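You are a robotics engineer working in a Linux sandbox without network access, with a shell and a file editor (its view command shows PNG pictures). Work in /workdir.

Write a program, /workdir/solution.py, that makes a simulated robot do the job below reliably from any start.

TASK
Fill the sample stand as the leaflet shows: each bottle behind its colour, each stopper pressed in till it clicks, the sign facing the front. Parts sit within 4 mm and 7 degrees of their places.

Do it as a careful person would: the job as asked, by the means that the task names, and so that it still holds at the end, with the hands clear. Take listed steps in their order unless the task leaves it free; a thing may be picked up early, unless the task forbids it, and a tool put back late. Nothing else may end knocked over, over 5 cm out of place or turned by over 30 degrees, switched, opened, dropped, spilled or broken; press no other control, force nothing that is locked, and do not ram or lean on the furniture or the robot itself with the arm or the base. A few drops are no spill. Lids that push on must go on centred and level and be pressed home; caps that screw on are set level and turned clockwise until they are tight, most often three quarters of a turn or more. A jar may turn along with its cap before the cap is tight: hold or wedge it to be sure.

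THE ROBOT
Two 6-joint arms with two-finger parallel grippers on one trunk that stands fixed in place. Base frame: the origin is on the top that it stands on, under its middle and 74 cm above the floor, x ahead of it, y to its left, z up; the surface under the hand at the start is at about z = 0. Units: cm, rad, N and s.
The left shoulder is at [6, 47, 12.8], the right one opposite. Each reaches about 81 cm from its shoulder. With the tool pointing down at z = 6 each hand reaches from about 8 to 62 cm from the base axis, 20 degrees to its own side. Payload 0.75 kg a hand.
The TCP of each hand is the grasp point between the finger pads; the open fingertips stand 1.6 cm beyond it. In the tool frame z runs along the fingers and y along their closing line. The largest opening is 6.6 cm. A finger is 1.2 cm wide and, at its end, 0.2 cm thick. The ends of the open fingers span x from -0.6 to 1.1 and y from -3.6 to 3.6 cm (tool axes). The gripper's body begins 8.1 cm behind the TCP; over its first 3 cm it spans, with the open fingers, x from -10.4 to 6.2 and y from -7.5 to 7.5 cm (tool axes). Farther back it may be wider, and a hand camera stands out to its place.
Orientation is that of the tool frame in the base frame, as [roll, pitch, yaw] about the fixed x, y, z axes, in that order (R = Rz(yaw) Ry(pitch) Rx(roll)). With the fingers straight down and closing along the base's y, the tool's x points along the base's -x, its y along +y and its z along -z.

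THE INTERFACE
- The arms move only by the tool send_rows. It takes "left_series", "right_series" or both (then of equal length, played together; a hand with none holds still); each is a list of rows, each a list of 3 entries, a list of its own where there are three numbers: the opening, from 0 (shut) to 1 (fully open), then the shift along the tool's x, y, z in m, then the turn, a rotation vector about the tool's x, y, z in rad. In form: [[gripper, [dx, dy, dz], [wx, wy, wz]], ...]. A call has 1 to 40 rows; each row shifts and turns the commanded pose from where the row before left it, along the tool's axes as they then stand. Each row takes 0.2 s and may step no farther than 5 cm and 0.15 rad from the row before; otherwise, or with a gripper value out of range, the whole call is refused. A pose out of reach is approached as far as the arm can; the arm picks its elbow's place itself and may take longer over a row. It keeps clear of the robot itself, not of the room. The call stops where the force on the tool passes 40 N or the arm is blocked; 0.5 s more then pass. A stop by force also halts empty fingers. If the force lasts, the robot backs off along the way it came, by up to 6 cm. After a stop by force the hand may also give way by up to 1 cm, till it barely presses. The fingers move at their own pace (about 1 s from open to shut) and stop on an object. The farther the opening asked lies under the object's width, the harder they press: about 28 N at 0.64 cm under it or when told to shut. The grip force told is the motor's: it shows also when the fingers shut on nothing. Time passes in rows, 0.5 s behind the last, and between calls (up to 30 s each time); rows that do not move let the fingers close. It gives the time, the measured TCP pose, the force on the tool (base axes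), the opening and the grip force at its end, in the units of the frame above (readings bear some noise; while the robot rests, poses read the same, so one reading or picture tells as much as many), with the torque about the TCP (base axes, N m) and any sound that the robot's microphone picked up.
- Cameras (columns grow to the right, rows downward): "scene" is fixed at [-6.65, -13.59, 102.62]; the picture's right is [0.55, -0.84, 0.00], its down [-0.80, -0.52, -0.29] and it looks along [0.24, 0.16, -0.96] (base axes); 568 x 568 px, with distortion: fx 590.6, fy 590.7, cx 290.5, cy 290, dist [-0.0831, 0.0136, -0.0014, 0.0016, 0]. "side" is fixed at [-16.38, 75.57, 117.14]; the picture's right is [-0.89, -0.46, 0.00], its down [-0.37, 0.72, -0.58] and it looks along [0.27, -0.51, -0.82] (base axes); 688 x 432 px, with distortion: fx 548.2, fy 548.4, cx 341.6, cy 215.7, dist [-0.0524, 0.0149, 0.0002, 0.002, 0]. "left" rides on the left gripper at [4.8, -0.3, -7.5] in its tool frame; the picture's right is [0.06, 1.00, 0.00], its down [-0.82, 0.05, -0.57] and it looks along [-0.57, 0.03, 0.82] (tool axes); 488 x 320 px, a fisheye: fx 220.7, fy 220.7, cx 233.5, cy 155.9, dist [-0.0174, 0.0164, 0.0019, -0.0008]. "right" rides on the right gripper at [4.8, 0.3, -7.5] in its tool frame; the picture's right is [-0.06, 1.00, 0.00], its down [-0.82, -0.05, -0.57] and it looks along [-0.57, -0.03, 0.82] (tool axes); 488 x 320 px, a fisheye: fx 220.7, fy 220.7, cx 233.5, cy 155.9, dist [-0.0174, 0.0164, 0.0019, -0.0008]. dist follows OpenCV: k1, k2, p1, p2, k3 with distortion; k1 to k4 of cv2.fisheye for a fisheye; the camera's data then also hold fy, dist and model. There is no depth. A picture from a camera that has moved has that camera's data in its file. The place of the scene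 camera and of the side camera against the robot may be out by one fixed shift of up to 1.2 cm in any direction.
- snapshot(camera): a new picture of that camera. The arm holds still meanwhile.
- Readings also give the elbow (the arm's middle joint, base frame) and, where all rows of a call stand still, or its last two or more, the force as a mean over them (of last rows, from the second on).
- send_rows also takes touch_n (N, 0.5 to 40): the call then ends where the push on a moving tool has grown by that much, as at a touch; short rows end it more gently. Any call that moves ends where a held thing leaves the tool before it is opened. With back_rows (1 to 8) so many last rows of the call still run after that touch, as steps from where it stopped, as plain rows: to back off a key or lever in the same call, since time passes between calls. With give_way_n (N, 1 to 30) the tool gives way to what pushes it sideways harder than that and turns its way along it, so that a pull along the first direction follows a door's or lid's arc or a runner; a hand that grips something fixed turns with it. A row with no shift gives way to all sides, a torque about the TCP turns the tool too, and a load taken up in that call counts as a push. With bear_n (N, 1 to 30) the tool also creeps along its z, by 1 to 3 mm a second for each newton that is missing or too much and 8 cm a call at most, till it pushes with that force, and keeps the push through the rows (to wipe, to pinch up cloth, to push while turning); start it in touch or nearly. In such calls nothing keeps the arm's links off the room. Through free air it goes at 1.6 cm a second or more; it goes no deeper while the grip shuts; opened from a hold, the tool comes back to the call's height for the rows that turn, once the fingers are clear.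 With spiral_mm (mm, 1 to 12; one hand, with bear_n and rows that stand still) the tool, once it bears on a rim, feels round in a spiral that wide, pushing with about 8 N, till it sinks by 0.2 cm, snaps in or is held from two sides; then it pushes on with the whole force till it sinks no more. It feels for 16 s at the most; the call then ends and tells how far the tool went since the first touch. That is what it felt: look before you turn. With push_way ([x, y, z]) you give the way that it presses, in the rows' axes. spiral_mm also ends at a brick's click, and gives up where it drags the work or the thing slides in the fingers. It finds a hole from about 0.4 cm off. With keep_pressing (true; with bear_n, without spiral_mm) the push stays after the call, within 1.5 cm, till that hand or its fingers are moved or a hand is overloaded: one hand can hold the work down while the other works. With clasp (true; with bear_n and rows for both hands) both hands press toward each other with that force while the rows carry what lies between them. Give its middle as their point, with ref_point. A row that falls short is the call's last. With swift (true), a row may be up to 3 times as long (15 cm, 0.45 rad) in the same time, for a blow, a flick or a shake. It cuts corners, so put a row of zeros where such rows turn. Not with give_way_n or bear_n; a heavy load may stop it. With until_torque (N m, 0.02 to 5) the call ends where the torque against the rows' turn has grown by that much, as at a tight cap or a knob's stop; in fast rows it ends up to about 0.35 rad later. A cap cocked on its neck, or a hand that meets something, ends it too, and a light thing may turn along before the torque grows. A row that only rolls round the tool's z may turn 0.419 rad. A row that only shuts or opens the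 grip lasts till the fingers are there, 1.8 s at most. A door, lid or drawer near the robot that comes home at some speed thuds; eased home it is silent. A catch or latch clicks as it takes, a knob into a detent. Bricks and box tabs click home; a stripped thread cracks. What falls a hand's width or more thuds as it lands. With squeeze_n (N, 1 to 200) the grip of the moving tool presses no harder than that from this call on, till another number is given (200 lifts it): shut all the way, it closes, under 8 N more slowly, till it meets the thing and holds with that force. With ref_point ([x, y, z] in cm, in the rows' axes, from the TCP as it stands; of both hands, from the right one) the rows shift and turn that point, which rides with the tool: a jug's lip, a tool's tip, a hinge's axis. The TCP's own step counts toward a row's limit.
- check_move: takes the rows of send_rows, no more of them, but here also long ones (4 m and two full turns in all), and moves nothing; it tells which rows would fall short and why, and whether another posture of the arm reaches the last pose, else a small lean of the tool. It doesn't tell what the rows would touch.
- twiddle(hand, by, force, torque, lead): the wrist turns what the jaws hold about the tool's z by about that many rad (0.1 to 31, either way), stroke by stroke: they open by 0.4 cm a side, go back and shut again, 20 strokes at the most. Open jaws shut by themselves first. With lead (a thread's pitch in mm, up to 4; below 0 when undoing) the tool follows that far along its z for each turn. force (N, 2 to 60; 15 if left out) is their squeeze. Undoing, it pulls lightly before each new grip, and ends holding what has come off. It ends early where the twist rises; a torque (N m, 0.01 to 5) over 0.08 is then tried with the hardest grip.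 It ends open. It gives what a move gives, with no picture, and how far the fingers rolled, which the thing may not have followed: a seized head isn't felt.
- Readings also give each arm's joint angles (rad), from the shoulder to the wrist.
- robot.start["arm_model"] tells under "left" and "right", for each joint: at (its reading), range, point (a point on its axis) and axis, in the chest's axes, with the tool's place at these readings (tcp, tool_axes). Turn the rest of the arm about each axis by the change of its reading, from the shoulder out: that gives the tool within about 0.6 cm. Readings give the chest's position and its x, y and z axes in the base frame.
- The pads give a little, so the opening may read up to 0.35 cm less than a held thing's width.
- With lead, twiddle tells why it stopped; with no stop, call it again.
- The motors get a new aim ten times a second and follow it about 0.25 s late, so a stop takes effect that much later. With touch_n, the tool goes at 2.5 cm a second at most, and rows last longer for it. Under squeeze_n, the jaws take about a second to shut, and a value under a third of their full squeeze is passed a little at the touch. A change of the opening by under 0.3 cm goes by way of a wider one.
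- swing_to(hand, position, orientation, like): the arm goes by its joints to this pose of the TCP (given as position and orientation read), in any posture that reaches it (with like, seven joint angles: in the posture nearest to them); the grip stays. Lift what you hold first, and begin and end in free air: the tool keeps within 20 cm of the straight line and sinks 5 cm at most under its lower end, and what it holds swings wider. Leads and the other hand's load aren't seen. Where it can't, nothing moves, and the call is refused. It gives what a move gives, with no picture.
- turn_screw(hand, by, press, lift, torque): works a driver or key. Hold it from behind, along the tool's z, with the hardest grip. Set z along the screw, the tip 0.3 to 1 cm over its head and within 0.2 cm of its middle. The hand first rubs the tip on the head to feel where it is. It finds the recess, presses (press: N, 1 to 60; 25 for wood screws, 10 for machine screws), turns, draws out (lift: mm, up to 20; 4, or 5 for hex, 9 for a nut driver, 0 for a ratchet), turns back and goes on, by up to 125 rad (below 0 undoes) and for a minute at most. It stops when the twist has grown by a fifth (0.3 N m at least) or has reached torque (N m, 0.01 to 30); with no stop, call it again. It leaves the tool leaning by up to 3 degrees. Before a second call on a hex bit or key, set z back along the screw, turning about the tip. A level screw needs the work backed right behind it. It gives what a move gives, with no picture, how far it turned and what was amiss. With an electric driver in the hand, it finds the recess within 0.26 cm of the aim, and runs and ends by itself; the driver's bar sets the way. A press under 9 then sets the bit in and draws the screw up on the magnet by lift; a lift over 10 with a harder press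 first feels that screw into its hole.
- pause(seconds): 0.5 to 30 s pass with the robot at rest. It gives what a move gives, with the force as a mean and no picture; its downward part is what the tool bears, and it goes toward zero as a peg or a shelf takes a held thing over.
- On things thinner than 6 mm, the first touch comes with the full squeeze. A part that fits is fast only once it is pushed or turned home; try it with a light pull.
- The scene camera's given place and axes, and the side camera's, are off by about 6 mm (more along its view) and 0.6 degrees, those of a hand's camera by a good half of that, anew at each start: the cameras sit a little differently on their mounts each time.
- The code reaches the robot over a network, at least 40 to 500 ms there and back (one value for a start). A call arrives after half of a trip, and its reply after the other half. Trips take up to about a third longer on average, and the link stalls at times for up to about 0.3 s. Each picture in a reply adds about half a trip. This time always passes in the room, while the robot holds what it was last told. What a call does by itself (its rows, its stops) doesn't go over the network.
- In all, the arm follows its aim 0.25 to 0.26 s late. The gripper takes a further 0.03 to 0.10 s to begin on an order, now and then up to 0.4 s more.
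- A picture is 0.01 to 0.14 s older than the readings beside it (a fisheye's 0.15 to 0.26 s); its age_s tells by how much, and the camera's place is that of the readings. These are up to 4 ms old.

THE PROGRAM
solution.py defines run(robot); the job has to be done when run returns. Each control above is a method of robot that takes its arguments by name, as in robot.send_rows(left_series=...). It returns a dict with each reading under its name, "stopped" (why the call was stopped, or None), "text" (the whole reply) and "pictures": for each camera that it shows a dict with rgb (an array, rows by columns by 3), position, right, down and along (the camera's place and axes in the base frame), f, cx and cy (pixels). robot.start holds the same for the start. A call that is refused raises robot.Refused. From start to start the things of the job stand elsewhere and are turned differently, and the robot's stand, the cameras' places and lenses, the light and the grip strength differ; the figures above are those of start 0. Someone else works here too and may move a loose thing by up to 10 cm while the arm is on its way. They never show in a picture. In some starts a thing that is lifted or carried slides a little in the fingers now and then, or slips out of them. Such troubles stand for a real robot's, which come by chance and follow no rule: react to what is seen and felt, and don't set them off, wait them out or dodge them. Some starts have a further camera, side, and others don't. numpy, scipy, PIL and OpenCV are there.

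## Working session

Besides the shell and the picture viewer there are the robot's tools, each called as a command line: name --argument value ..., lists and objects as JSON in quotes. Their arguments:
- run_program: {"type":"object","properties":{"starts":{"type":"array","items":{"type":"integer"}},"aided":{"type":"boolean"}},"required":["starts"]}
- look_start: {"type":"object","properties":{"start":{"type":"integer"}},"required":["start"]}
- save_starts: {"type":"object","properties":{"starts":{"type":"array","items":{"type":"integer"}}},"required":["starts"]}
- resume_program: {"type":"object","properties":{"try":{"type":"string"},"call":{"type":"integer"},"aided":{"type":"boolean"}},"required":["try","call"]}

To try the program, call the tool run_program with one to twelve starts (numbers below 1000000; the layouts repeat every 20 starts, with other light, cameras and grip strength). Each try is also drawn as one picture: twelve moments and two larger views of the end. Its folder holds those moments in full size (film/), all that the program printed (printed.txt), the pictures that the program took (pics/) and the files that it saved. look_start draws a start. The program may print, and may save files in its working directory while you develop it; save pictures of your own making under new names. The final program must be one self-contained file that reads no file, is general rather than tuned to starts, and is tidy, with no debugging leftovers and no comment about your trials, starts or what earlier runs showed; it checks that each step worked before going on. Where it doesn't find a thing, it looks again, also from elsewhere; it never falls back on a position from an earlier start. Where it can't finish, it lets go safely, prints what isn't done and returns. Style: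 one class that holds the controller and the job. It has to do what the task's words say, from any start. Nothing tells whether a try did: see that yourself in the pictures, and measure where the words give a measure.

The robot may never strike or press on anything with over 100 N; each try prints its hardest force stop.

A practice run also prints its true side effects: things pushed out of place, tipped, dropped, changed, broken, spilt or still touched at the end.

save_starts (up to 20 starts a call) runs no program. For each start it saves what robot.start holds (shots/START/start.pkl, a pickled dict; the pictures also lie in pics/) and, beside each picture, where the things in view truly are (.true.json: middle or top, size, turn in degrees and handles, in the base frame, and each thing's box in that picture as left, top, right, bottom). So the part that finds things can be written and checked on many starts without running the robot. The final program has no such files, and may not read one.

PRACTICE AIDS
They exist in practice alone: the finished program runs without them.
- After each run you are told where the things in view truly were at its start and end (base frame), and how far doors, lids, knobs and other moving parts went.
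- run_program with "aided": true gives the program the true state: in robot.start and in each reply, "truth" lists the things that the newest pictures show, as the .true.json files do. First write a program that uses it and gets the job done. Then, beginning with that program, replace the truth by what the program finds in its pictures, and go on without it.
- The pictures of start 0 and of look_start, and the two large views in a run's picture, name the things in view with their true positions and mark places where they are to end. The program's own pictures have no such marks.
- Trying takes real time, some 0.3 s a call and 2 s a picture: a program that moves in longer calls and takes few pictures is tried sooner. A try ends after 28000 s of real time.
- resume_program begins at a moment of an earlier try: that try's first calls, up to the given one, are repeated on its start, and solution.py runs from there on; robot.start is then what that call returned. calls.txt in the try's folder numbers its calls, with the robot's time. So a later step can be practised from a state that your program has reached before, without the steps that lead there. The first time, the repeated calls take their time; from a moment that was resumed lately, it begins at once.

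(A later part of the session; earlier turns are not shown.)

```bash
cd /workdir && ls && cat src/a_geom.py src/b_cam.py
```

```text
dev
pics
runs
shots
solution.py
src
start0
v
"""Fill the sample stand: six bottles, six stoppers and the sign, in the leaflet's order.

Lengths are in cm and angles in rad; poses are 4 x 4 matrices in the base frame.
The arms read some degrees off, so one Kalman filter learns their joint offsets and
the camera mounts together with the places of the fixtures, from every hand picture.
"""
import cv2
import numpy as np
from scipy.spatial.transform import Rotation

HANDS = ('left', 'right')
SIDE = {'left': 1, 'right': -1}
X, Y, Z = np.eye(3)
inv = np.linalg.inv
norm = np.linalg.norm


# ------------------------------------------------------------------ poses

def turn(vector):
    return cv2.Rodrigues(np.asarray(vector, float))[0]


def frame(place=(0, 0, 0), axes=np.eye(3)):
    pose = np.eye(4)
    pose[:3, :3], pose[:3, 3] = axes, place
    return pose


def twist(x):
    return frame(x[:3], turn(x[3:]))


def untwist(pose):
    return np.r_[pose[:3, 3], Rotation.from_matrix(pose[:3, :3]).as_rotvec()]


def flat(x, y, yaw=0.0, z=0.0):
    return frame((x, y, z), turn(yaw * Z))


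def raised(pose, height):
    return frame(height * Z) @ pose


def apply(pose, points):
    return np.asarray(points) @ pose[:3, :3].T + pose[:3, 3]


def unit(vectors):
    return vectors / (norm(vectors, axis=-1, keepdims=True) + 1e-12)


def wrap(angle):
    return (angle + np.pi) % (2 * np.pi) - np.pi


def tool(place, yaw, lean=0.0):
    """Fingers down, the camera looking toward yaw, the fingertips leaning that way."""
    return frame(place, turn(yaw * Z) @ turn(-lean * Y) @ np.diag([-1.0, 1, -1]))


def yaw_of(pose):
    return np.arctan2(-pose[0, 1], pose[1, 1])


def tilt_of(pose):
    return np.arccos(np.clip(pose[2, 2], -1, 1))


def ring(count):
    angle = np.arange(count) * 2 * np.pi / count
    return np.c_[np.cos(angle), np.sin(angle), np.zeros(count)]


def grid(*axes):
    return np.stack(np.meshgrid(*axes, indexing='ij'), -1).reshape(-1, len(axes)).astype(float)


# ------------------------------------------------------------------ arm and hand

UPPER_ARM, FOREARM, HAND_LENGTH = np.array([5.955, 0, 30.0]), 30.0, 19.97
JOINT_MIN = np.array([-2.6, -1.7, 0.42, -2.9, 0.2, -2.9])
JOINT_MAX = np.array([2.6, 1.17, 3.0, 2.9, 2.1, 2.9])
FULL_OPENING = 6.6
PAD_X = 0.27                # middle of the finger pads along the tool's x


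def forward(hand, q):
    """Tool pose, elbow and wrist for six joint angles, measured from the shoulder."""
    sign = -SIDE[hand]
    axes = turn(sign * q[0] * Z) @ turn(q[1] * Y)
    elbow = axes @ UPPER_ARM
    axes = axes @ turn(q[2] * Y)
    wrist = elbow + FOREARM * axes[:, 2]
    axes = axes @ turn(sign * q[3] * Z) @ turn(q[4] * Y) @ turn(sign * q[5] * Z)
    return frame(wrist + HAND_LENGTH * axes[:, 2], axes), elbow, wrist


def backward(hand, pose):
    """Elbow-up joint angles for a tool pose measured from the shoulder."""
    sign = -SIDE[hand]
    wrist = pose[:3, 3] - HAND_LENGTH * pose[:3, 2]
    upper, crank = norm(UPPER_ARM), np.arctan2(UPPER_ARM[0], UPPER_ARM[2])
    cosine = (wrist @ wrist - upper ** 2 - FOREARM ** 2) / (2 * upper * FOREARM)
    bend = np.arccos(np.clip(cosine, -1, 1))
    waist = np.arctan2(wrist[1], wrist[0])
    lift = (np.arctan2(norm(wrist[:2]), wrist[2]) - crank
            - np.arctan2(FOREARM * np.sin(bend), upper + FOREARM * np.cos(bend)))
    rest = (turn(waist * Z) @ turn((lift + bend + crank) * Y)).T @ pose[:3, :3]
    return np.array([sign * waist, lift, bend + crank, sign * np.arctan2(rest[1, 2], rest[0, 2]),
                     np.arccos(np.clip(rest[2, 2], -1, 1)), sign * np.arctan2(rest[2, 1], -rest[2, 0])])


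def hand_points(opening):
    """Points over the fingers and the gripper's body, in the tool frame."""
    points = []
    for z, low, high, inner, outer in ((1.6, -0.2, 0.8, 0, 0.25), (0.6, -0.5, 1.1, 0.1, 0.7),
                                       (-0.5, -0.9, 1.3, 0.2, 1.2), (-1.6, -1.3, 1.5, 0.3, 1.7),
                                       (-2.8, -1.7, 1.9, 0.4, 2.9), (-4.3, -2.2, 2.1, 0.6, 4.0),
                                       (-6.2, -2.8, 2.3, 0.8, 4.2)):
        across = opening / 2 + np.linspace(inner, outer, 3)
        points.append(grid(np.linspace(low, high, 3), np.r_[across, -across], [z]))
    points.append(grid(np.linspace(-4, 6.2, 6), np.linspace(-7.5, 7.5, 8), [-8.1, -12]))
    points.append(grid([-11.3, -9, -6.5], [-3, 0, 3], [-8.1, -11, -14]))
    points.append(grid([4.8, 6.2], [-1.5, 1.5], [-7]))
    return np.vstack(points)


def arc(start, end, pivot):
    """Poses from start to end that swing round the pivot and never turn the wrist through its stop."""
    def polar(pose):
        offset = pose[:2, 3] - pivot[:2]
        bearing = np.arctan2(offset[1], offset[0])
        return np.array([bearing, norm(offset), pose[2, 3], wrap(yaw_of(pose) - bearing)])

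    a, b = polar(start), polar(end)
    lean = [turn(-yaw_of(pose) * Z) @ pose[:3, :3] for pose in (start, end)]
    change = Rotation.from_matrix(lean[0].T @ lean[1]).as_rotvec()
    d = b - a
    length = norm([d[0] * max(a[1], b[1]), d[1], d[2]])
    count = int(max(length / 3.0, (abs(d[0] + d[3]) + norm(change)) / 0.13)) + 1
    poses = []
    for share in np.arange(1, count + 1) / count:
        bearing, radius, z, yaw = a + share * d
        place = (pivot[0] + radius * np.cos(bearing), pivot[1] + radius * np.sin(bearing), z)
        poses.append(frame(place, turn((bearing + yaw) * Z) @ lean[0] @ turn(share * change)))
    return poses


def line(start, end, step=2.0, angle=0.12):
    shift = end[:3, 3] - start[:3, 3]
    change = untwist(inv(start) @ end)[3:]
    count = int(max(norm(shift) / step, norm(change) / angle)) + 1
    return [frame(start[:3, 3] + share * shift, start[:3, :3] @ turn(share * change))
            for share in np.arange(1, count + 1) / count]


# ------------------------------------------------------------------ pictures

COLOURS = {
    'table': (75, 125, 112), 'wood': (215, 170, 100), 'dark': (45, 38, 30),
    'red': (215, 70, 60), 'yellow': (240, 210, 55), 'orange': (240, 135, 50),
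    'green': (80, 145, 85), 'brown': (135, 88, 68), 'black': (80, 80, 78),
    'paper': (225, 218, 195), 'wall': (170, 175, 110), 'purple': (85, 35, 55),
    'tray': (135, 108, 75), 'cork': (190, 122, 72)}
RGB = {name: np.array(colour, float) for name, colour in COLOURS.items()}
ORDER = ('red', 'yellow', 'orange', 'green', 'brown', 'black')


def camera_pose(picture):
    axes = np.c_[picture['right'], picture['down'], picture['along']]
    return frame(picture['position'], Rotation.from_matrix(axes).as_matrix())


def project(view, points):
    """Pixels of points that are given in the camera's frame."""
    a, b, depth = np.moveaxis(points, -1, 0)
    k = view['dist']
    if view['model'] == 'fisheye':
        radius = np.hypot(a, b) + 1e-9
        angle = np.arctan2(radius, depth)
        t = np.minimum(angle, 1.5) ** 2
        scale = angle * (1 + t * (k[0] + t * (k[1] + t * (k[2] + t * k[3])))) / radius
        x, y = a * scale, b * scale
    else:
        a, b = a / np.maximum(depth, 1e-3), b / np.maximum(depth, 1e-3)
        t = np.minimum(a * a + b * b, 1.5)
        scale = 1 + t * (k[0] + t * (k[1] + t * k[4]))
        x = a * scale + 2 * k[2] * a * b + k[3] * (t + 2 * a * a)
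        y = b * scale + k[2] * (t + 2 * b * b) + 2 * k[3] * a * b
    return np.stack([view['f'] * x + view['cx'], view['fy'] * y + view['cy']], -1)


def pixels(view, points):
    return project(view, apply(inv(view['pose']), points))


def sample(image, where):
    """Bilinear samples of an image at a rows x columns x 2 array of pixels."""
    where = where.astype(np.float32)
    return cv2.remap(image, where[..., 0], where[..., 1], cv2.INTER_LINEAR)


def cover(view, points, margin=3):
    """Mark the outline of a convex body as hidden."""
    hull = cv2.convexHull(np.clip(pixels(view, points), -2000, 2000).round().astype(np.int32))
    cv2.fillPoly(view['free'], [hull], 0)
    cv2.polylines(view['free'], [hull], True, 0, 2 * margin)


def table_gain(rgb):
    """The gain per channel that gives the table top its usual colour, or None."""
    rgb = cv2.blur(rgb, (5, 5))[::2, ::2].reshape(-1, 3).astype(float)
    red, green, blue = rgb.T
    teal = (green > 1.25 * red) & (blue > 1.12 * red) & (blue > 0.68 * green) & (green > 45)
    return RGB['table'] / np.median(rgb[teal], axis=0) if teal.mean() > 0.02 else None


def tint(rgb, brightness=0.35):
    log = np.log(np.asarray(rgb, np.float32) + 12)
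    return np.stack([log[..., 0] - log[..., 1], log[..., 2] - log[..., 1], brightness * log.mean(-1)], -1)


def likeness(view, name):
    """From 0 to 1, how much each pixel looks like the named colour."""
    if 'classes' not in view:
        seen = tint(view['image'])
        distance = np.stack([np.sum((seen - tint(c)) ** 2, -1) for c in RGB.values()], -1)
        like = np.exp(-(distance - distance.min(-1, keepdims=True)) / 0.04)
        view['classes'] = dict(zip(RGB, np.moveaxis(like, -1, 0)))
    return view['classes'][name]


def search(view, marks, centre, reach, yaws, step=0.4):
    """Slide and turn coloured marks over the table; give the best (x, y, yaw) and its score.

    marks lists (points, colour, weight); a negative weight asks for any other colour."""
    count = int(reach / step)
    border = int(max(norm(points[:, :2], axis=1).max() for points, _, _ in marks) / step) + 2
    offsets = step * np.arange(-count - border, count + border + 1)
    size = 2 * count + 1
    planes, layers = {}, {}
    for points, colour, _ in marks:
        evidence = ((likeness(view, colour) - 0.4) * (view['free'] > 0)).astype(np.float32)
        for z in np.unique(points[:, 2]):
            if z not in planes:
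                places = grid(centre[0] + offsets, centre[1] + offsets, [z])
                planes[z] = pixels(view, places).reshape(len(offsets), -1, 2)
            layers[colour, z] = sample(evidence, planes[z])
    best = (None, -np.inf)
    for yaw in yaws:
        total = np.zeros((size, size), np.float32)
        for points, colour, weight in marks:
            cells = border + np.round(apply(flat(0, 0, yaw), points)[:, :2] / step).astype(int)
            for (i, j), z in zip(cells, points[:, 2]):
                total += np.float32(weight / len(points)) * layers[colour, z][i:i + size, j:j + size]
        i, j = np.unravel_index(total.argmax(), total.shape)
        if total[i, j] > best[1]:
            best = (np.array([centre[0] + (i - count) * step, centre[1] + (j - count) * step, yaw]), total[i, j])
    return best[0], best[1] / sum(0.6 * w if w > 0 else -0.4 * w for _, _, w in marks)


def edges(points, along, outward, inside, outside, weight=1.0):
    """Rows of place, direction, outward direction, colour step across the edge, and weight."""
    points = np.asarray(points, float)
    step = np.zeros(3) if inside is None else unit(np.subtract(outside, inside))
    parts = [np.broadcast_to(part, points.shape) for part in (points, along, outward, step)]
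    return np.c_[np.hstack(parts), np.full(len(points), weight)]


def seek_edges(view, seen, model, width):
    """For each edge point in sight, the matching colour step within width pixels, if any."""
    place = project(view, apply(seen, model[:, :3]))
    along = project(view, apply(seen, model[:, :3] + 0.01 * model[:, 3:6])) - place
    outward = project(view, apply(seen, model[:, :3] + 0.01 * model[:, 6:9])) - place
    normal = unit(np.c_[along[:, 1], -along[:, 0]])
    normal *= np.where(np.sum(normal * outward, 1) < 0, -1, 1)[:, None]
    steps = np.arange(-width - 1, width + 1.01, 0.5)
    track = place[:, None] + steps[None, :, None] * normal[:, None]
    free = sample(view['free'], track) > 250
    profile = sample(view['image'], track)
    slope = profile[:, 2:] - profile[:, :-2]
    size = norm(slope, axis=2)
    match = np.einsum('nsc,nc->ns', slope, model[:, 9:12])
    match = np.where(match > 0.6 * size, match, 0.3 * match)
    match = np.where(model[:, 9:12].any(1)[:, None], match, size)
    peak = (match[:, 1:-1] >= match[:, 2:]) & (match[:, 1:-1] > match[:, :-2]) & free[:, :-4] & free[:, 4:]
    rank = peak * np.sqrt(np.maximum(match[:, 1:-1], 0)) * np.exp(-0.5 * (steps[2:-2] / width) ** 2)
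    rows, k = np.arange(len(model)), rank.argmax(1)
    a, b, c = match[rows, k], match[rows, k + 1], match[rows, k + 2]
    offset = steps[k + 2] + 0.25 * (a - c) / np.minimum(a - 2 * b + c, -1e-6)
    visible = free[:, len(steps) // 2]
    return visible, visible & peak[rows, k] & (b > 3), place + offset[:, None] * normal, normal


def fit_edges(view, seen, spread, outline, widths):
    """Refine an object's pose in the camera's frame, given with its covariance in its own frame.

    outline(eye) gives the edges that show from the eye. Returns the pose, its covariance
    and how many edge points were in sight and how many of them fit."""
    x, prior = np.zeros(6), inv(spread)
    fit = {'seen': seen, 'spread': spread, 'visible': 0, 'good': 0, 'share': 0.0}
    for width in widths:
        pose = seen @ twist(x)
        model = outline(inv(pose)[:3, 3])
        visible, found, target, normal = seek_edges(view, pose, model, width)
        if found.sum() < 8:
            return fit
        points, target, normal = model[found, :3], target[found], normal[found]
        for _ in range(4):
            pose = seen @ twist(x)
            local = apply(pose, points)
            place = project(view, local)
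            miss = np.sum((place - target) * normal, 1)
            slope = np.stack([np.sum((project(view, local + 1e-3 * d) - place) * normal, 1)
                              for d in seen[:3, :3].T], 1) * 1e3
            jacobian = np.c_[slope, np.cross(points @ turn(x[3:]).T, slope)]
            weight = model[found, 12] / (1 + (miss / (0.22 * width)) ** 2) / (0.25 * width ** 2)
            information = jacobian.T @ (jacobian * weight[:, None]) + prior
            x = x - np.linalg.solve(information, jacobian.T @ (weight * miss) + prior @ x)
    good = int(np.sum(abs(miss) < 0.45 * widths[-1]))
    return {'seen': seen @ twist(x), 'spread': inv(information), 'visible': int(visible.sum()),
            'good': good, 'share': good / visible.sum()}
```

```bash
cd /workdir && cat src/c_models.py src/d_ctl.py
```

```text
# ------------------------------------------------------------------ shapes of the things

# The stand's x runs from red to black; its front, with the colours, is toward -y.
STAND_HALF, STAND_TOP = (16.38, 5.12), 4.0
HOLES = np.c_[5.2 * (np.arange(6) - 2.5), np.full(6, -0.6), np.zeros(6)]
HOLE_RADIUS, PATCH_Y, PATCH_HALF = 1.91, -3.85, (2.0, 0.85)
SLOT_Y, SLOT_HALF = 3.61, (10.06, 0.435)
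FINGER_LINES = np.array([[(0.628, 0, 1.481), (-0.112, 0, 1.488)],
                         [(-0.112, 0, 1.488), (-2.704, 0.726, -5.7)],
                         [(0.858, 0.121, 1.6), (1.697, 1.973, -2.6)]])


def rectangle(x, y, z, half, spacing):
    """Points round a level rectangle, with their outward directions."""
    points, outward = [], []
    for axis, other in ((0, 1), (1, 0)):
        count = int(2 * half[other] / spacing) + 1
        for side in (-1, 1):
            for share in (np.arange(count) + 0.5) / count * 2 - 1:
                out = side * np.eye(3)[axis]
                points.append((x, y, z) + half[axis] * out + share * (half[other] - 0.15) * np.eye(3)[other])
                outward.append(out)
    return np.array(points), np.array(outward)


def level_edges(points, outward, inside, outside, weight=1.0):
    return edges(points, np.cross(Z, outward), outward, inside, outside, weight)


def far_side(model, eye):
    """The edges of a top face behind which the side face is hidden."""
    return model[np.sum((eye - model[:, :3]) * model[:, 6:9], 1) < 0]


STAND_PRINT = np.vstack(
    [level_edges(hole + STAND_TOP * Z + HOLE_RADIUS * ring(20), ring(20), RGB['dark'], RGB['wood'], 0.3)
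     for hole in HOLES]
    + [level_edges(*rectangle(hole[0], PATCH_Y, STAND_TOP, PATCH_HALF, 0.5), RGB[colour], RGB['wood'])
       for hole, colour in zip(HOLES, ORDER)]
    + [level_edges(*rectangle(0, SLOT_Y, STAND_TOP, SLOT_HALF, 0.7), RGB['dark'], RGB['wood'])])
STAND_RIM = level_edges(*rectangle(0, 0, STAND_TOP, STAND_HALF, 0.8), RGB['wood'], RGB['table'], 0.6)
STAND_MARKS = (
    [(grid(hole[0] + np.array([-1.2, 0, 1.2]), PATCH_Y + np.array([-0.3, 0.3]), [STAND_TOP]), colour, 0.5)
     for hole, colour in zip(HOLES, ORDER)]
    + [(np.vstack([grid(np.linspace(-15.6, 15.6, 13), [2.2], [STAND_TOP]),
                   grid(np.linspace(-15.6, 15.6, 7), [-2.2, -0.6], [STAND_TOP]),
                   grid([-15, -12.5, 12.5, 15], [4.2], [STAND_TOP])]), 'wood', 3),
       (np.vstack([HOLES + STAND_TOP * Z, grid(np.linspace(-9, 9, 7), [SLOT_Y], [STAND_TOP])]), 'wood', -1),
       (rectangle(0, 0, 2.0, (19, 7.7), 3)[0], 'wood', -1.5)])


def stand_outline(eye):
    return np.vstack([STAND_PRINT, far_side(STAND_RIM, eye)])


def finger_lines(opening, side):
    return (FINGER_LINES + opening / 2 * Y) * (1, side, 1)


def finger_outline(opening):
    parts = []
    for side in (-1, 1):
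        shares = (np.linspace(0.2, 0.8, 6), np.linspace(0.05, 0.9, 22), np.linspace(0.06, 0.8, 18))
        for (a, b), share, outward in zip(finger_lines(opening, side), shares, (-side * Y, -side * Y, X)):
            parts.append(edges(a + share[:, None] * (b - a), b - a, outward, (0, 0, 0), (1, 1.2, 1)))
    return np.vstack(parts)


def cylinder(radius, low, high):
    return np.vstack([radius * ring(12) + z * Z for z in (low, high)])


# ------------------------------------------------------------------ the controller

# Filter state of an arm: joint offsets, shift of its base, sag of shoulder and elbow, camera mount.
ARM_SIGMA = np.array([0.008] * 3 + [0.045] * 3 + [0.8] * 3 + [0.004] * 2 + [0.3] * 3 + [0.004] * 3)
ARM = {'left': slice(0, 17), 'right': slice(17, 34)}
FIXTURE = {'stand': slice(34, 37), 'tray': slice(37, 40), 'holder': slice(40, 43)}
PICTURE_NOISE = np.diag([0.05] * 3 + [0.001] * 3) ** 2


class SampleStandJob:

    def __init__(self, robot):
        self.robot = robot
        self.reply = robot.start
        self.state = np.zeros(43)
        self.spread = np.diag(np.r_[ARM_SIGMA, ARM_SIGMA, [1e-3] * 9] ** 2)
        self.shoulder, self.mount, self.command = {}, {}, {}
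        for hand in HANDS:
            self.shoulder[hand] = np.add(robot.start['chest position'], robot.start['arm_model'][hand]['point'][1])
            self.mount[hand] = inv(self.reading(hand)) @ camera_pose(robot.start['pictures'][hand])
            self.command[hand] = self.reading(hand)
        self.opening = {hand: FULL_OPENING for hand in HANDS}
        self.bias = {hand: np.array([0.0, 0.25, -0.4]) for hand in HANDS}
        self.gain = {}

    # -------------------------------------------------------------- where the hands are

    def reading(self, hand):
        axes = Rotation.from_euler('xyz', self.reply[hand + '_orientation']).as_matrix()
        return frame(self.reply[hand + '_position'], axes)

    def width(self, hand):
        return self.reply[hand + '_width']

    def joint_error(self, hand, q, state):
        arm = state[ARM[hand]]
        forearm = np.sin(q[1] + q[2])
        return arm[:6] + np.array([0, arm[9] * (np.sin(q[1] + 0.2) + forearm), arm[10] * forearm, 0, 0, 0])

    def corrected(self, hand, q, read, state):
        """The true tool pose that belongs to a read pose at the read joint angles q."""
        true = forward(hand, q + self.joint_error(hand, q, state))[0]
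        base = frame(self.shoulder[hand] + state[ARM[hand]][6:9])
        return base @ true @ inv(forward(hand, q)[0]) @ frame(-self.shoulder[hand]) @ read

    def pose(self, hand):
        q = np.delete(self.reply[hand + '_joint angles'], 2)
        return self.corrected(hand, q, self.reading(hand), self.state)

    def joints_for(self, hand, pose):
        q = backward(hand, frame(-self.shoulder[hand] - self.state[ARM[hand]][6:9]) @ pose)
        return q - self.joint_error(hand, q, self.state)

    def reading_for(self, hand, pose):
        return frame(self.shoulder[hand]) @ forward(hand, self.joints_for(hand, pose))[0]

    def bearing(self, hand, place):
        offset = place[:2] - self.shoulder[hand][:2]
        return np.arctan2(offset[1], offset[0])

    # -------------------------------------------------------------- pictures and the filter

    def fixture(self, name, state=None):
        return flat(*(self.state if state is None else state)[FIXTURE[name]])

    def eye(self, view, state):
        """The camera's true pose in the tool frame."""
        return self.mount[view['camera']] @ twist(state[ARM[view['camera']]][11:17])

    def view_pose(self, view, state):
        return self.corrected(view['camera'], view['q'], view['read'], state) @ self.eye(view, state)

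    def look(self, camera):
        view = dict(self.robot.snapshot(camera=camera)['pictures'][camera], camera=camera)
        gain = table_gain(view['rgb'])
        if gain is not None:
            self.gain[camera] = gain
        balanced = (view['rgb'] * self.gain.get(camera, 1.0)).astype(np.float32)
        view['image'] = cv2.GaussianBlur(balanced, (0, 0), 0.7)
        view['lens'] = np.zeros(balanced.shape[:2], np.uint8)
        view['lens'][2:-2, 2:-2] = 255
        view['pose'] = camera_pose(view)
        if camera in HANDS:
            rows, columns = np.indices(view['lens'].shape)
            view['lens'][np.hypot(columns - view['cx'], rows - view['cy']) > 1.08 * view['f']] = 0
            view.update(q=np.delete(self.reply[camera + '_joint angles'], 2), read=self.reading(camera),
                        opening=self.width(camera))
            view['pose'] = self.view_pose(view, self.state)
        self.uncover(view)
        return view

    def uncover(self, view):
        """Count all of the picture as in sight again, but for the hand's own fingers."""
        view['free'] = view['lens'].copy()
        if view['camera'] not in HANDS:
            return
        for side in (-1, 1):
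            lines = apply(inv(self.eye(view, self.state)), finger_lines(view['opening'], side))
            (tip, corner), (_, root), (_, knuckle) = project(view, lines)
            outside = view['cx'] + side * 300
            outline = [tip, corner, root, (root[0], 400), (outside, 400), (outside, knuckle[1] - 18),
                       knuckle + (side * 15, -6), knuckle]
            outline = np.round(outline).astype(np.int32)
            cv2.fillPoly(view['free'], [outline], 0)
            cv2.polylines(view['free'], [outline], True, 0, 7)

    def observe(self, view, relative, outline, widths, least):
        """Fit a model whose pose in the camera's frame is relative(state); learn from a good fit."""
        seen = relative(self.state)
        slope = np.zeros((6, len(self.state)))
        for i in np.r_[ARM[view['camera']], 34:43]:
            nudged = self.state.copy()
            nudged[i] += 1e-4
            slope[:, i] = untwist(inv(seen) @ relative(nudged)) * 1e4
        spread = slope @ self.spread @ slope.T + PICTURE_NOISE
        fit = fit_edges(view, seen, spread, outline, widths)
        if fit['good'] < least or fit['share'] < 0.6:
            return False
        gain = self.spread @ slope.T @ inv(spread)
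        self.state = self.state + gain @ untwist(inv(seen) @ fit['seen'])
        self.spread = self.spread - gain @ (spread - fit['spread']) @ gain.T
        view['pose'] = self.view_pose(view, self.state)
        return True

    def observe_fixture(self, view, name, outline, least=50):
        def relative(state):
            return inv(self.view_pose(view, state)) @ self.fixture(name, state)
        return self.observe(view, relative, outline, (8, 6, 4, 3, 2, 2), least)

    def observe_fingers(self, view):
        bare = dict(view, free=view['lens'])
        outline = finger_outline(view['opening'])
        return self.observe(bare, lambda state: inv(self.eye(view, state)), lambda eye: outline,
                            (24, 24, 16, 12, 8, 5, 3, 2, 2), 50)

    def set_fixture(self, name, place, sigma):
        part = FIXTURE[name]
        self.state[part] = place
        self.spread[part, :] = self.spread[:, part] = 0
        self.spread[part, part] = np.diag(np.square(sigma))

    # -------------------------------------------------------------- moving

    def send(self, hand, targets, hold=0, **options):
        """Command the read poses in turn, one row each; False where a call stopped early."""
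        grip = float(np.clip(self.opening[hand] / FULL_OPENING, 0, 1))
        rows = []
        for target in targets:
            for pose in line(self.command[hand], target, 4.8, 0.145):
                step = untwist(inv(self.command[hand]) @ pose)
                rows.append([grip, (step[:3] / 100).tolist(), step[3:].tolist()])
                self.command[hand] = pose
        rows += [[grip, [0, 0, 0], [0, 0, 0]]] * hold
        for first in range(0, len(rows), 40):
            self.reply = self.robot.send_rows(**{hand + '_series': rows[first:first + 40]}, **options)
            astray = norm(self.reading(hand)[:3, 3] - self.command[hand][:3, 3]) > 3
            if self.reply['stopped'] or (astray and first + 40 >= len(rows)):
                self.command[hand] = self.reading(hand)
                return False
        return True

    def follow(self, hand, poses, **options):
        return self.send(hand, [self.reading_for(hand, pose) for pose in poses], **options)

    def grip(self, hand, opening, **options):
        self.opening[hand] = opening
        self.send(hand, [], hold=2, **options)

    def settle(self, hand, goal, tolerance=0.08, rise=2.0, tries=4):
        """Come down on the goal always the same way, so that the joints' friction can be allowed for."""
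        target = self.reading_for(hand, goal)
        axes = turn(self.bearing(hand, goal[:3, 3]) * Z)
        twisted = np.eye(3)
        for _ in range(tries):
            aim = frame(target[:3, 3] - axes @ self.bias[hand], twisted @ target[:3, :3])
            above = raised(aim, rise)
            aside = frame(0.9 * axes[:, 1]) @ raised(above, 0.4)
            if not self.send(hand, [aside, aside, above] + line(above, aim, 0.7), hold=1):
                return False
            miss = self.reading(hand)[:3, 3] - target[:3, 3]
            askew = untwist(self.reading(hand) @ inv(target))[3:]
            self.bias[hand] = np.clip(self.bias[hand] + 0.9 * axes.T @ miss, -1.5, 1.5)
            twisted = turn(-askew) @ twisted
            if norm(miss[:2]) < tolerance and abs(miss[2]) < 0.4 and norm(askew) < 0.03:
                break
        return True

    def slide(self, hand, shift, step=0.5, **options):
        """Shift the commanded pose, and with it the friction's offset, along a straight line."""
        return self.send(hand, line(self.command[hand], frame(shift) @ self.command[hand], step), **options)
```

```bash
cd /workdir && cat dev/rec.py dev/e4.py dev/mont.py dev/vis.py; ls runs runs/005_start18 runs/005_start18/pics
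```

```text
import pickle, traceback
class Recorder:
    def __init__(s,robot):
        s._r=robot; s.start=robot.start; s.Refused=robot.Refused; s.log=[('start',{},robot.start)]; s.out=open('out.txt','w')
    def __getattr__(s,name):
        def call(**k):
            r=getattr(s._r,name)(**k); s.log.append((name,k,r))
            if name!='snapshot':
                ex=[l for l in r['text'].split('\n') if not l.startswith(('left_','right_','chest','t:','left joints','right joints'))]
                if ex: print(f'   [{len(s.log)-1}]',' | '.join(ex)[:330],file=s.out)
            return r
        return call
    def say(s,*a): print(f'[{len(s.log)-1}]',*[np.round(x,2).tolist() if isinstance(x,(np.ndarray,float,np.floating)) else x for x in a],file=s.out,flush=True)
    def close(s,extra=None):
        s.out.close(); pickle.dump((s.log,extra),open('log.pkl','wb'))
def run(robot):
    r=Recorder(robot); j=SampleStandJob(r); views=[]
    try: exp(r,j,views)
    except Exception: r.say(traceback.format_exc())
    r.close((views,j.state))
def exp(r,j,views):
    T={t['name']:t for t in r.start['truth']}; rad=np.radians
    corks=[np.array(t['centre']) for t in r.start['truth'] if 'cork' in t['name']]
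    def tr(name):
        return [(t['centre'],t['tilt']) for t in j.robot.snapshot(camera='scene')['truth'] if name in t['name']]
    def go(h,P): j.follow(h,arc(j.pose(h),P,j.shoulder[h]),hold=1)
    def look(h,tag,stand=False):
        v=j.look(h)
        if stand: r.say('stand',tag,j.observe_fixture(v,'stand',stand_outline),j.state[34:37])
        views.append(dict(tag=tag,n=len(r.log)-1,h=h,pose=v['pose'],tool=j.pose(h),opening=v['opening'],q=v['q'],read=v['read'])); return v
    def rep(h,tag): r.say(tag,j.pose(h)[:3,3],'w',j.width(h),'F',j.reply[h+'_wrist_force'])
    def park(h): go(h,tool([23,64*SIDE[h],28],0.8*SIDE[h]))
    st=T['sample stand']; j.set_fixture('stand',[*st['centre'][:2],rad(st['yaw'])],[.03,.03,.005])
    for h in HANDS:
        P=j.pose(h); go(h,tool([P[0,3]-3,P[1,3],27],0)); park(h); r.say('fingers',j.observe_fingers(j.look(h)))
    for h in HANDS:
        c=np.array(st['centre']); b=j.bearing(h,c)
        for k,(dy,lean,z,back) in enumerate([(0,0,24,5),(.9,0,20,4),(-.9,0,20,4),(0,.45,17,6)]):
            go(h,tool([c[0]-back*np.cos(b+dy),c[1]-back*np.sin(b+dy),z],b+dy,lean))
            if k==0:
                v=j.look(h); p,s=search(v,STAND_MARKS,c,6,j.state[36]+np.arange(-3,4)*.05); r.say('coarse',p,s)
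                keep=j.state[34:37].copy(); A=j.fixture('stand')@inv(flat(*p)); v0=inv(v['pose'])@flat(*p)
                f=fit_edges(v,v0,np.diag([1,1,1,.07,.07,.07])**2,stand_outline,(10,8,6,4,3,2,2))
                rel=lambda s:inv(j.view_pose(v,s))@j.fixture('stand',s)
                for it in range(3):
                    S=np.array([untwist(inv(rel(j.state))@rel(j.state+1e-4*d))*1e4 for d in np.eye(43)]).T
                    j.state=j.state+j.spread@S.T@inv(S@j.spread@S.T+PICTURE_NOISE)@untwist(inv(rel(j.state))@f['seen'])
            look(h,'cal',True)
        r.say(h,np.degrees(j.state[ARM[h]][:6]),j.state[ARM[h]][6:])
        if h=='left': park(h)
    h='right'; c=np.mean(corks,0)
    for dx,dy,z,yaw,lean in [(-2,0,17,0,0),(-2,0,11,0,0),(0,-3,12,1.57,0),(-3,-13,9,1.3,.5),(0,-13,18,1.3,.5),(0,0,22,0,0),(8,0,20,0,0),(14,-6,20,1.57,0),(14,-16,19,1.57,0),(14,-22,12,1.57,.4),(14,-22,22,1.57,0)]:
        go(h,tool([c[0]+dx,c[1]+dy,z],yaw,lean)); look(h,'tray')
    # bottle
    h='left'; b=np.array(T['turmeric bottle']['centre']); yaw=j.bearing(h,b)
    G=lambda p,z,yaw,lean=0: tool([p[0],p[1],z],yaw,lean)@frame(-PAD_X*X)
    go(h,G(b,24,yaw)); look(h,'bot'); j.grip(h,5.2)
    for z in (17,12): j.settle(h,G(b,z,yaw)); look(h,'bot'); rep(h,'hover')
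    j.slide(h,(5.8-j.pose(h)[2,3])*Z); look(h,'bot'); rep(h,'at')
    j.grip(h,0); rep(h,'closed'); look(h,'held'); j.slide(h,11*Z,1.5); look(h,'held'); rep(h,'lifted'); r.say(tr('turmeric'))
    go(h,G([26,6],19,-1.2)); go('right',tool([24,-12,24],1.3,0.3)); go('right',tool([24,-6,15],1.4,0.95)); look('right','side'); look(h,'held')
    go('right',tool([24,-12,24],1.3,0.3)); go('right',tool([24,-35,26],0))
    hole=apply(j.fixture('stand'),HOLES[2]); yaw=j.state[36]-np.pi
    go(h,G(hole,17,yaw)); j.settle(h,G(hole,11.2,yaw)); look(h,'over',True); rep(h,'over'); r.say(hole,tr('turmeric'))
    j.slide(h,-7*Z,0.3,touch_n=4); rep(h,'touch'); look(h,'in'); r.say(tr('turmeric'))
    j.grip(h,4.6); look(h,'in'); j.slide(h,12*Z,1.0); look(h,'in',True); r.say(tr('turmeric'))
    go(h,tool([24,30,26],-0.7))
    # cork
    h='right'; b=corks[0]; yaw=1.57
    go(h,G(b,18,yaw)); j.grip(h,4.4); j.settle(h,G(b,7.5,yaw)); look(h,'cork'); rep(h,'hover')
    j.slide(h,(3.8-j.pose(h)[2,3])*Z); look(h,'cork'); rep(h,'at'); j.grip(h,0); rep(h,'closed'); look(h,'cheld'); j.slide(h,12*Z,1.5); look(h,'cheld'); rep(h,'lifted'); r.say(tr('cork'))
    go(h,G([24,-8],19,1.2)); go('left',tool([24,14,24],-1.3,0.3)); go('left',tool([23,3,19],-1.45,1.05)); look('left','side'); look(h,'cheld')
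    go('left',tool([24,14,24],-1.3,0.3)); park('left')
    hole=apply(j.fixture('stand'),HOLES[2]); yaw=j.bearing(h,hole)
    go(h,G(hole,18,yaw,0)); look(h,'cover',True); hole=apply(j.fixture('stand'),HOLES[2]); j.settle(h,G(hole,13.5,yaw)); look(h,'cover',True); rep(h,'over'); r.say(hole,tr('cork'))
    j.slide(h,-5*Z,0.2,touch_n=4); rep(h,'touch'); look(h,'cin'); r.say(tr('cork'),tr('turmeric'))
    for F in (6,10,15,20,26):
        j.send(h,[],hold=8,bear_n=F); rep(h,f'bear{F}'); look(h,'cin'); r.say([c for c in tr('cork') if c[0][2]>4],tr('turmeric'))
    j.grip(h,4.4); j.command[h]=j.reading(h); j.slide(h,7*Z,1.0); look(h,'cdone'); r.say(tr('cork'),tr('turmeric'))
import sys,cv2,numpy as np
def mont(ims,out,cols=3,sc=1.0,labels=None):
    ims=[cv2.imread(i) if isinstance(i,str) else i for i in ims]
    ims=[cv2.resize(i,None,fx=sc,fy=sc,interpolation=cv2.INTER_CUBIC if sc>1 else cv2.INTER_AREA) for i in ims]
    h=max(i.shape[0] for i in ims); w=max(i.shape[1] for i in ims)
    rows=(len(ims)+cols-1)//cols
    W=np.zeros((rows*h,cols*w,3),np.uint8)
    for k,i in enumerate(ims):
        y,x=(k//cols)*h,(k%cols)*w
        W[y:y+i.shape[0],x:x+i.shape[1]]=i
        if labels: cv2.putText(W,str(labels[k]),(x+3,y+14),0,0.45,(255,255,255),1,cv2.LINE_AA)
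    cv2.imwrite(out,W)
if __name__=='__main__':
    f=sys.argv[4:]
    mont(f,sys.argv[1],int(sys.argv[2]),float(sys.argv[3]),[a.split('/')[-1][:-4] for a in f])
import numpy as np,cv2,pickle,json,glob
from scipy.spatial.transform import Rotation as Rot
from scipy.optimize import least_squares
np.set_printoptions(precision=3,suppress=True,linewidth=170)
def campose(pic): return np.array(pic['position'],float),Rot.from_matrix(np.c_[pic['right'],pic['down'],pic['along']]).as_matrix()
def project(pic,pose,P):
    c=(np.asarray(P,float)-pose[0])@pose[1];k=pic['dist']
    if pic['model']=='fisheye':
        r=np.hypot(c[...,0],c[...,1])+1e-9;t=np.arctan2(r,c[...,2]);t2=np.minimum(t,1.5)**2
        s=t*(1+t2*(k[0]+t2*(k[1]+t2*(k[2]+t2*k[3]))))/r;x,y=c[...,0]*s,c[...,1]*s
    else:
        z=np.maximum(c[...,2],1e-3);a,b=c[...,0]/z,c[...,1]/z;r2=np.minimum(a*a+b*b,1.5);s=1+r2*(k[0]+r2*(k[1]+r2*k[4]))
        x=a*s+2*k[2]*a*b+k[3]*(r2+2*a*a);y=b*s+k[2]*(r2+2*b*b)+2*k[3]*a*b
    return np.stack([pic['f']*x+pic['cx'],pic['fy']*y+pic['cy']],-1)
def rays(pic,pose,uv):
    uv=np.asarray(uv,float);x=(uv[...,0]-pic['cx'])/pic['f'];y=(uv[...,1]-pic['cy'])/pic['fy'];k=pic['dist']
    if pic['model']=='fisheye':
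        r=np.hypot(x,y)+1e-9;t=r
        for _ in range(6): t2=t*t;t=r/(1+t2*(k[0]+t2*(k[1]+t2*(k[2]+t2*k[3]))))
        d=np.stack([x/r*np.sin(t),y/r*np.sin(t),np.cos(t)],-1)
    else:
        a,b=x,y
        for _ in range(6):
            r2=a*a+b*b;s=1+r2*(k[0]+r2*(k[1]+r2*k[4]));a,b=(x-2*k[2]*a*b-k[3]*(r2+2*a*a))/s,(y-k[2]*(r2+2*b*b)-2*k[3]*a*b)/s
        d=np.stack([a,b,np.ones_like(a)],-1);d/=np.linalg.norm(d,axis=-1,keepdims=True)
    return d@pose[1].T
def onplane(pic,pose,uv,z):
    d=rays(pic,pose,uv);return pose[0]+d*((z-pose[0][2])/d[...,2])[...,None]
def sample(img,uv):
    sh=uv.shape[:-1];m=uv.reshape(-1,sh[-1],2).astype(np.float32)
    return cv2.remap(img,m[...,0],m[...,1],cv2.INTER_LINEAR).reshape(sh+img.shape[2:])
def Rz(a): return Rot.from_rotvec([0,0,a]).as_matrix()
def truth(s):
    T={}
    for f in glob.glob(f'/workdir/shots/{s%20}/pics/*.true.json'):
        for t in json.load(open(f))['things']: T[t['name'] if 'cork' not in t['name'] else ('cork',)+tuple(t['centre'])]=t
    return T
def load(run): return pickle.load(open(f'/workdir/runs/{run}/log.pkl','rb'))
def bgr(a): return np.ascontiguousarray(np.clip(a,0,255).astype(np.uint8)[...,::-1])
runs:
002_start0
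003_start1
003_start11
003_start14
003_start18
003_start3
003_start5
004_start3
005_start18

runs/005_start18:
calls.txt
film
film.png
log.pkl
out.txt
pics
printed.txt
solution.py

runs/005_start18/pics:
000_left.json
000_left.png
000_right.json
000_right.png
000_scene.json
000_scene.png
000_side.json
000_side.png
004_left.json
004_left.png
008_right.json
008_right.png
011_left.json
011_left.png
012_left.json
012_left.png
014_left.json
014_left.png
017_left.json
017_left.png
019_left.json
019_left.png
024_right.json
024_right.png
025_right.json
025_right.png
027_right.json
027_right.png
030_right.json
030_right.png
032_right.json
032_right.png
035_right.json
035_right.png
037_right.json
037_right.png
040_right.json
040_right.png
042_right.json
042_right.png
045_right.json
045_right.png
047_right.json
047_right.png
050_right.json
050_right.png
053_right.json
053_right.png
055_right.json
055_right.png
058_right.json
058_right.png
060_right.json
060_right.png
063_left.json
063_left.png
068_left.json
068_left.png
070_left.json
070_left.png
073_left.json
073_left.png
075_left.json
075_left.png
077_left.json
077_left.png
078_scene.json
078_scene.png
083_right.json
083_right.png
084_left.json
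084_left.png
094_left.json
094_left.png
095_scene.json
095_scene.png
097_left.json
097_left.png
098_scene.json
098_scene.png
100_left.json
100_left.png
102_left.json
102_left.png
103_scene.json
103_scene.png
111_right.json
111_right.png
114_right.json
114_right.png
116_right.json
116_right.png
118_right.json
118_right.png
119_scene.json
119_scene.png
123_left.json
123_left.png
124_right.json
124_right.png
129_right.json
129_right.png
131_right.json
131_right.png
132_scene.json
132_scene.png
134_right.json
134_right.png
135_scene.json
135_scene.png
136_scene.json
136_scene.png
138_right.json
138_right.png
139_scene.json
139_scene.png
140_scene.json
140_scene.png
142_right.json
142_right.png
143_scene.json
143_scene.png
144_scene.json
144_scene.png
146_right.json
146_right.png
147_scene.json
147_scene.png
148_scene.json
148_scene.png
150_right.json
150_right.png
151_scene.json
151_scene.png
152_scene.json
152_scene.png
154_right.json
154_right.png
155_scene.json
155_scene.png
156_scene.json
156_scene.png
159_right.json
159_right.png
160_scene.json
160_scene.png
161_scene.json
161_scene.png
```

```bash
cd /workdir && P=runs/005_start18/pics && python3 dev/mont.py v/a.png 3 1.0 $P/035_right.png $P/037_right.png $P/040_right.png $P/042_right.png $P/045_right.png $P/047_right.png $P/050_right.png $P/053_right.png $P/055_right.png $P/058_right.png $P/060_right.png $P/111_right.png && python3 dev/mont.py v/b.png 3 1.0 $P/063_left.png $P/068_left.png $P/070_left.png $P/073_left.png $P/075_left.png $P/077_left.png $P/083_right.png $P/084_left.png $P/094_left.png $P/097_left.png $P/100_left.png $P/102_left.png && python3 dev/mont.py v/c.png 3 1.0 $P/114_right.png $P/116_right.png $P/118_right.png $P/123_left.png $P/124_right.png $P/129_right.png $P/131_right.png $P/134_right.png $P/159_right.png
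```

```text
(no output)
```

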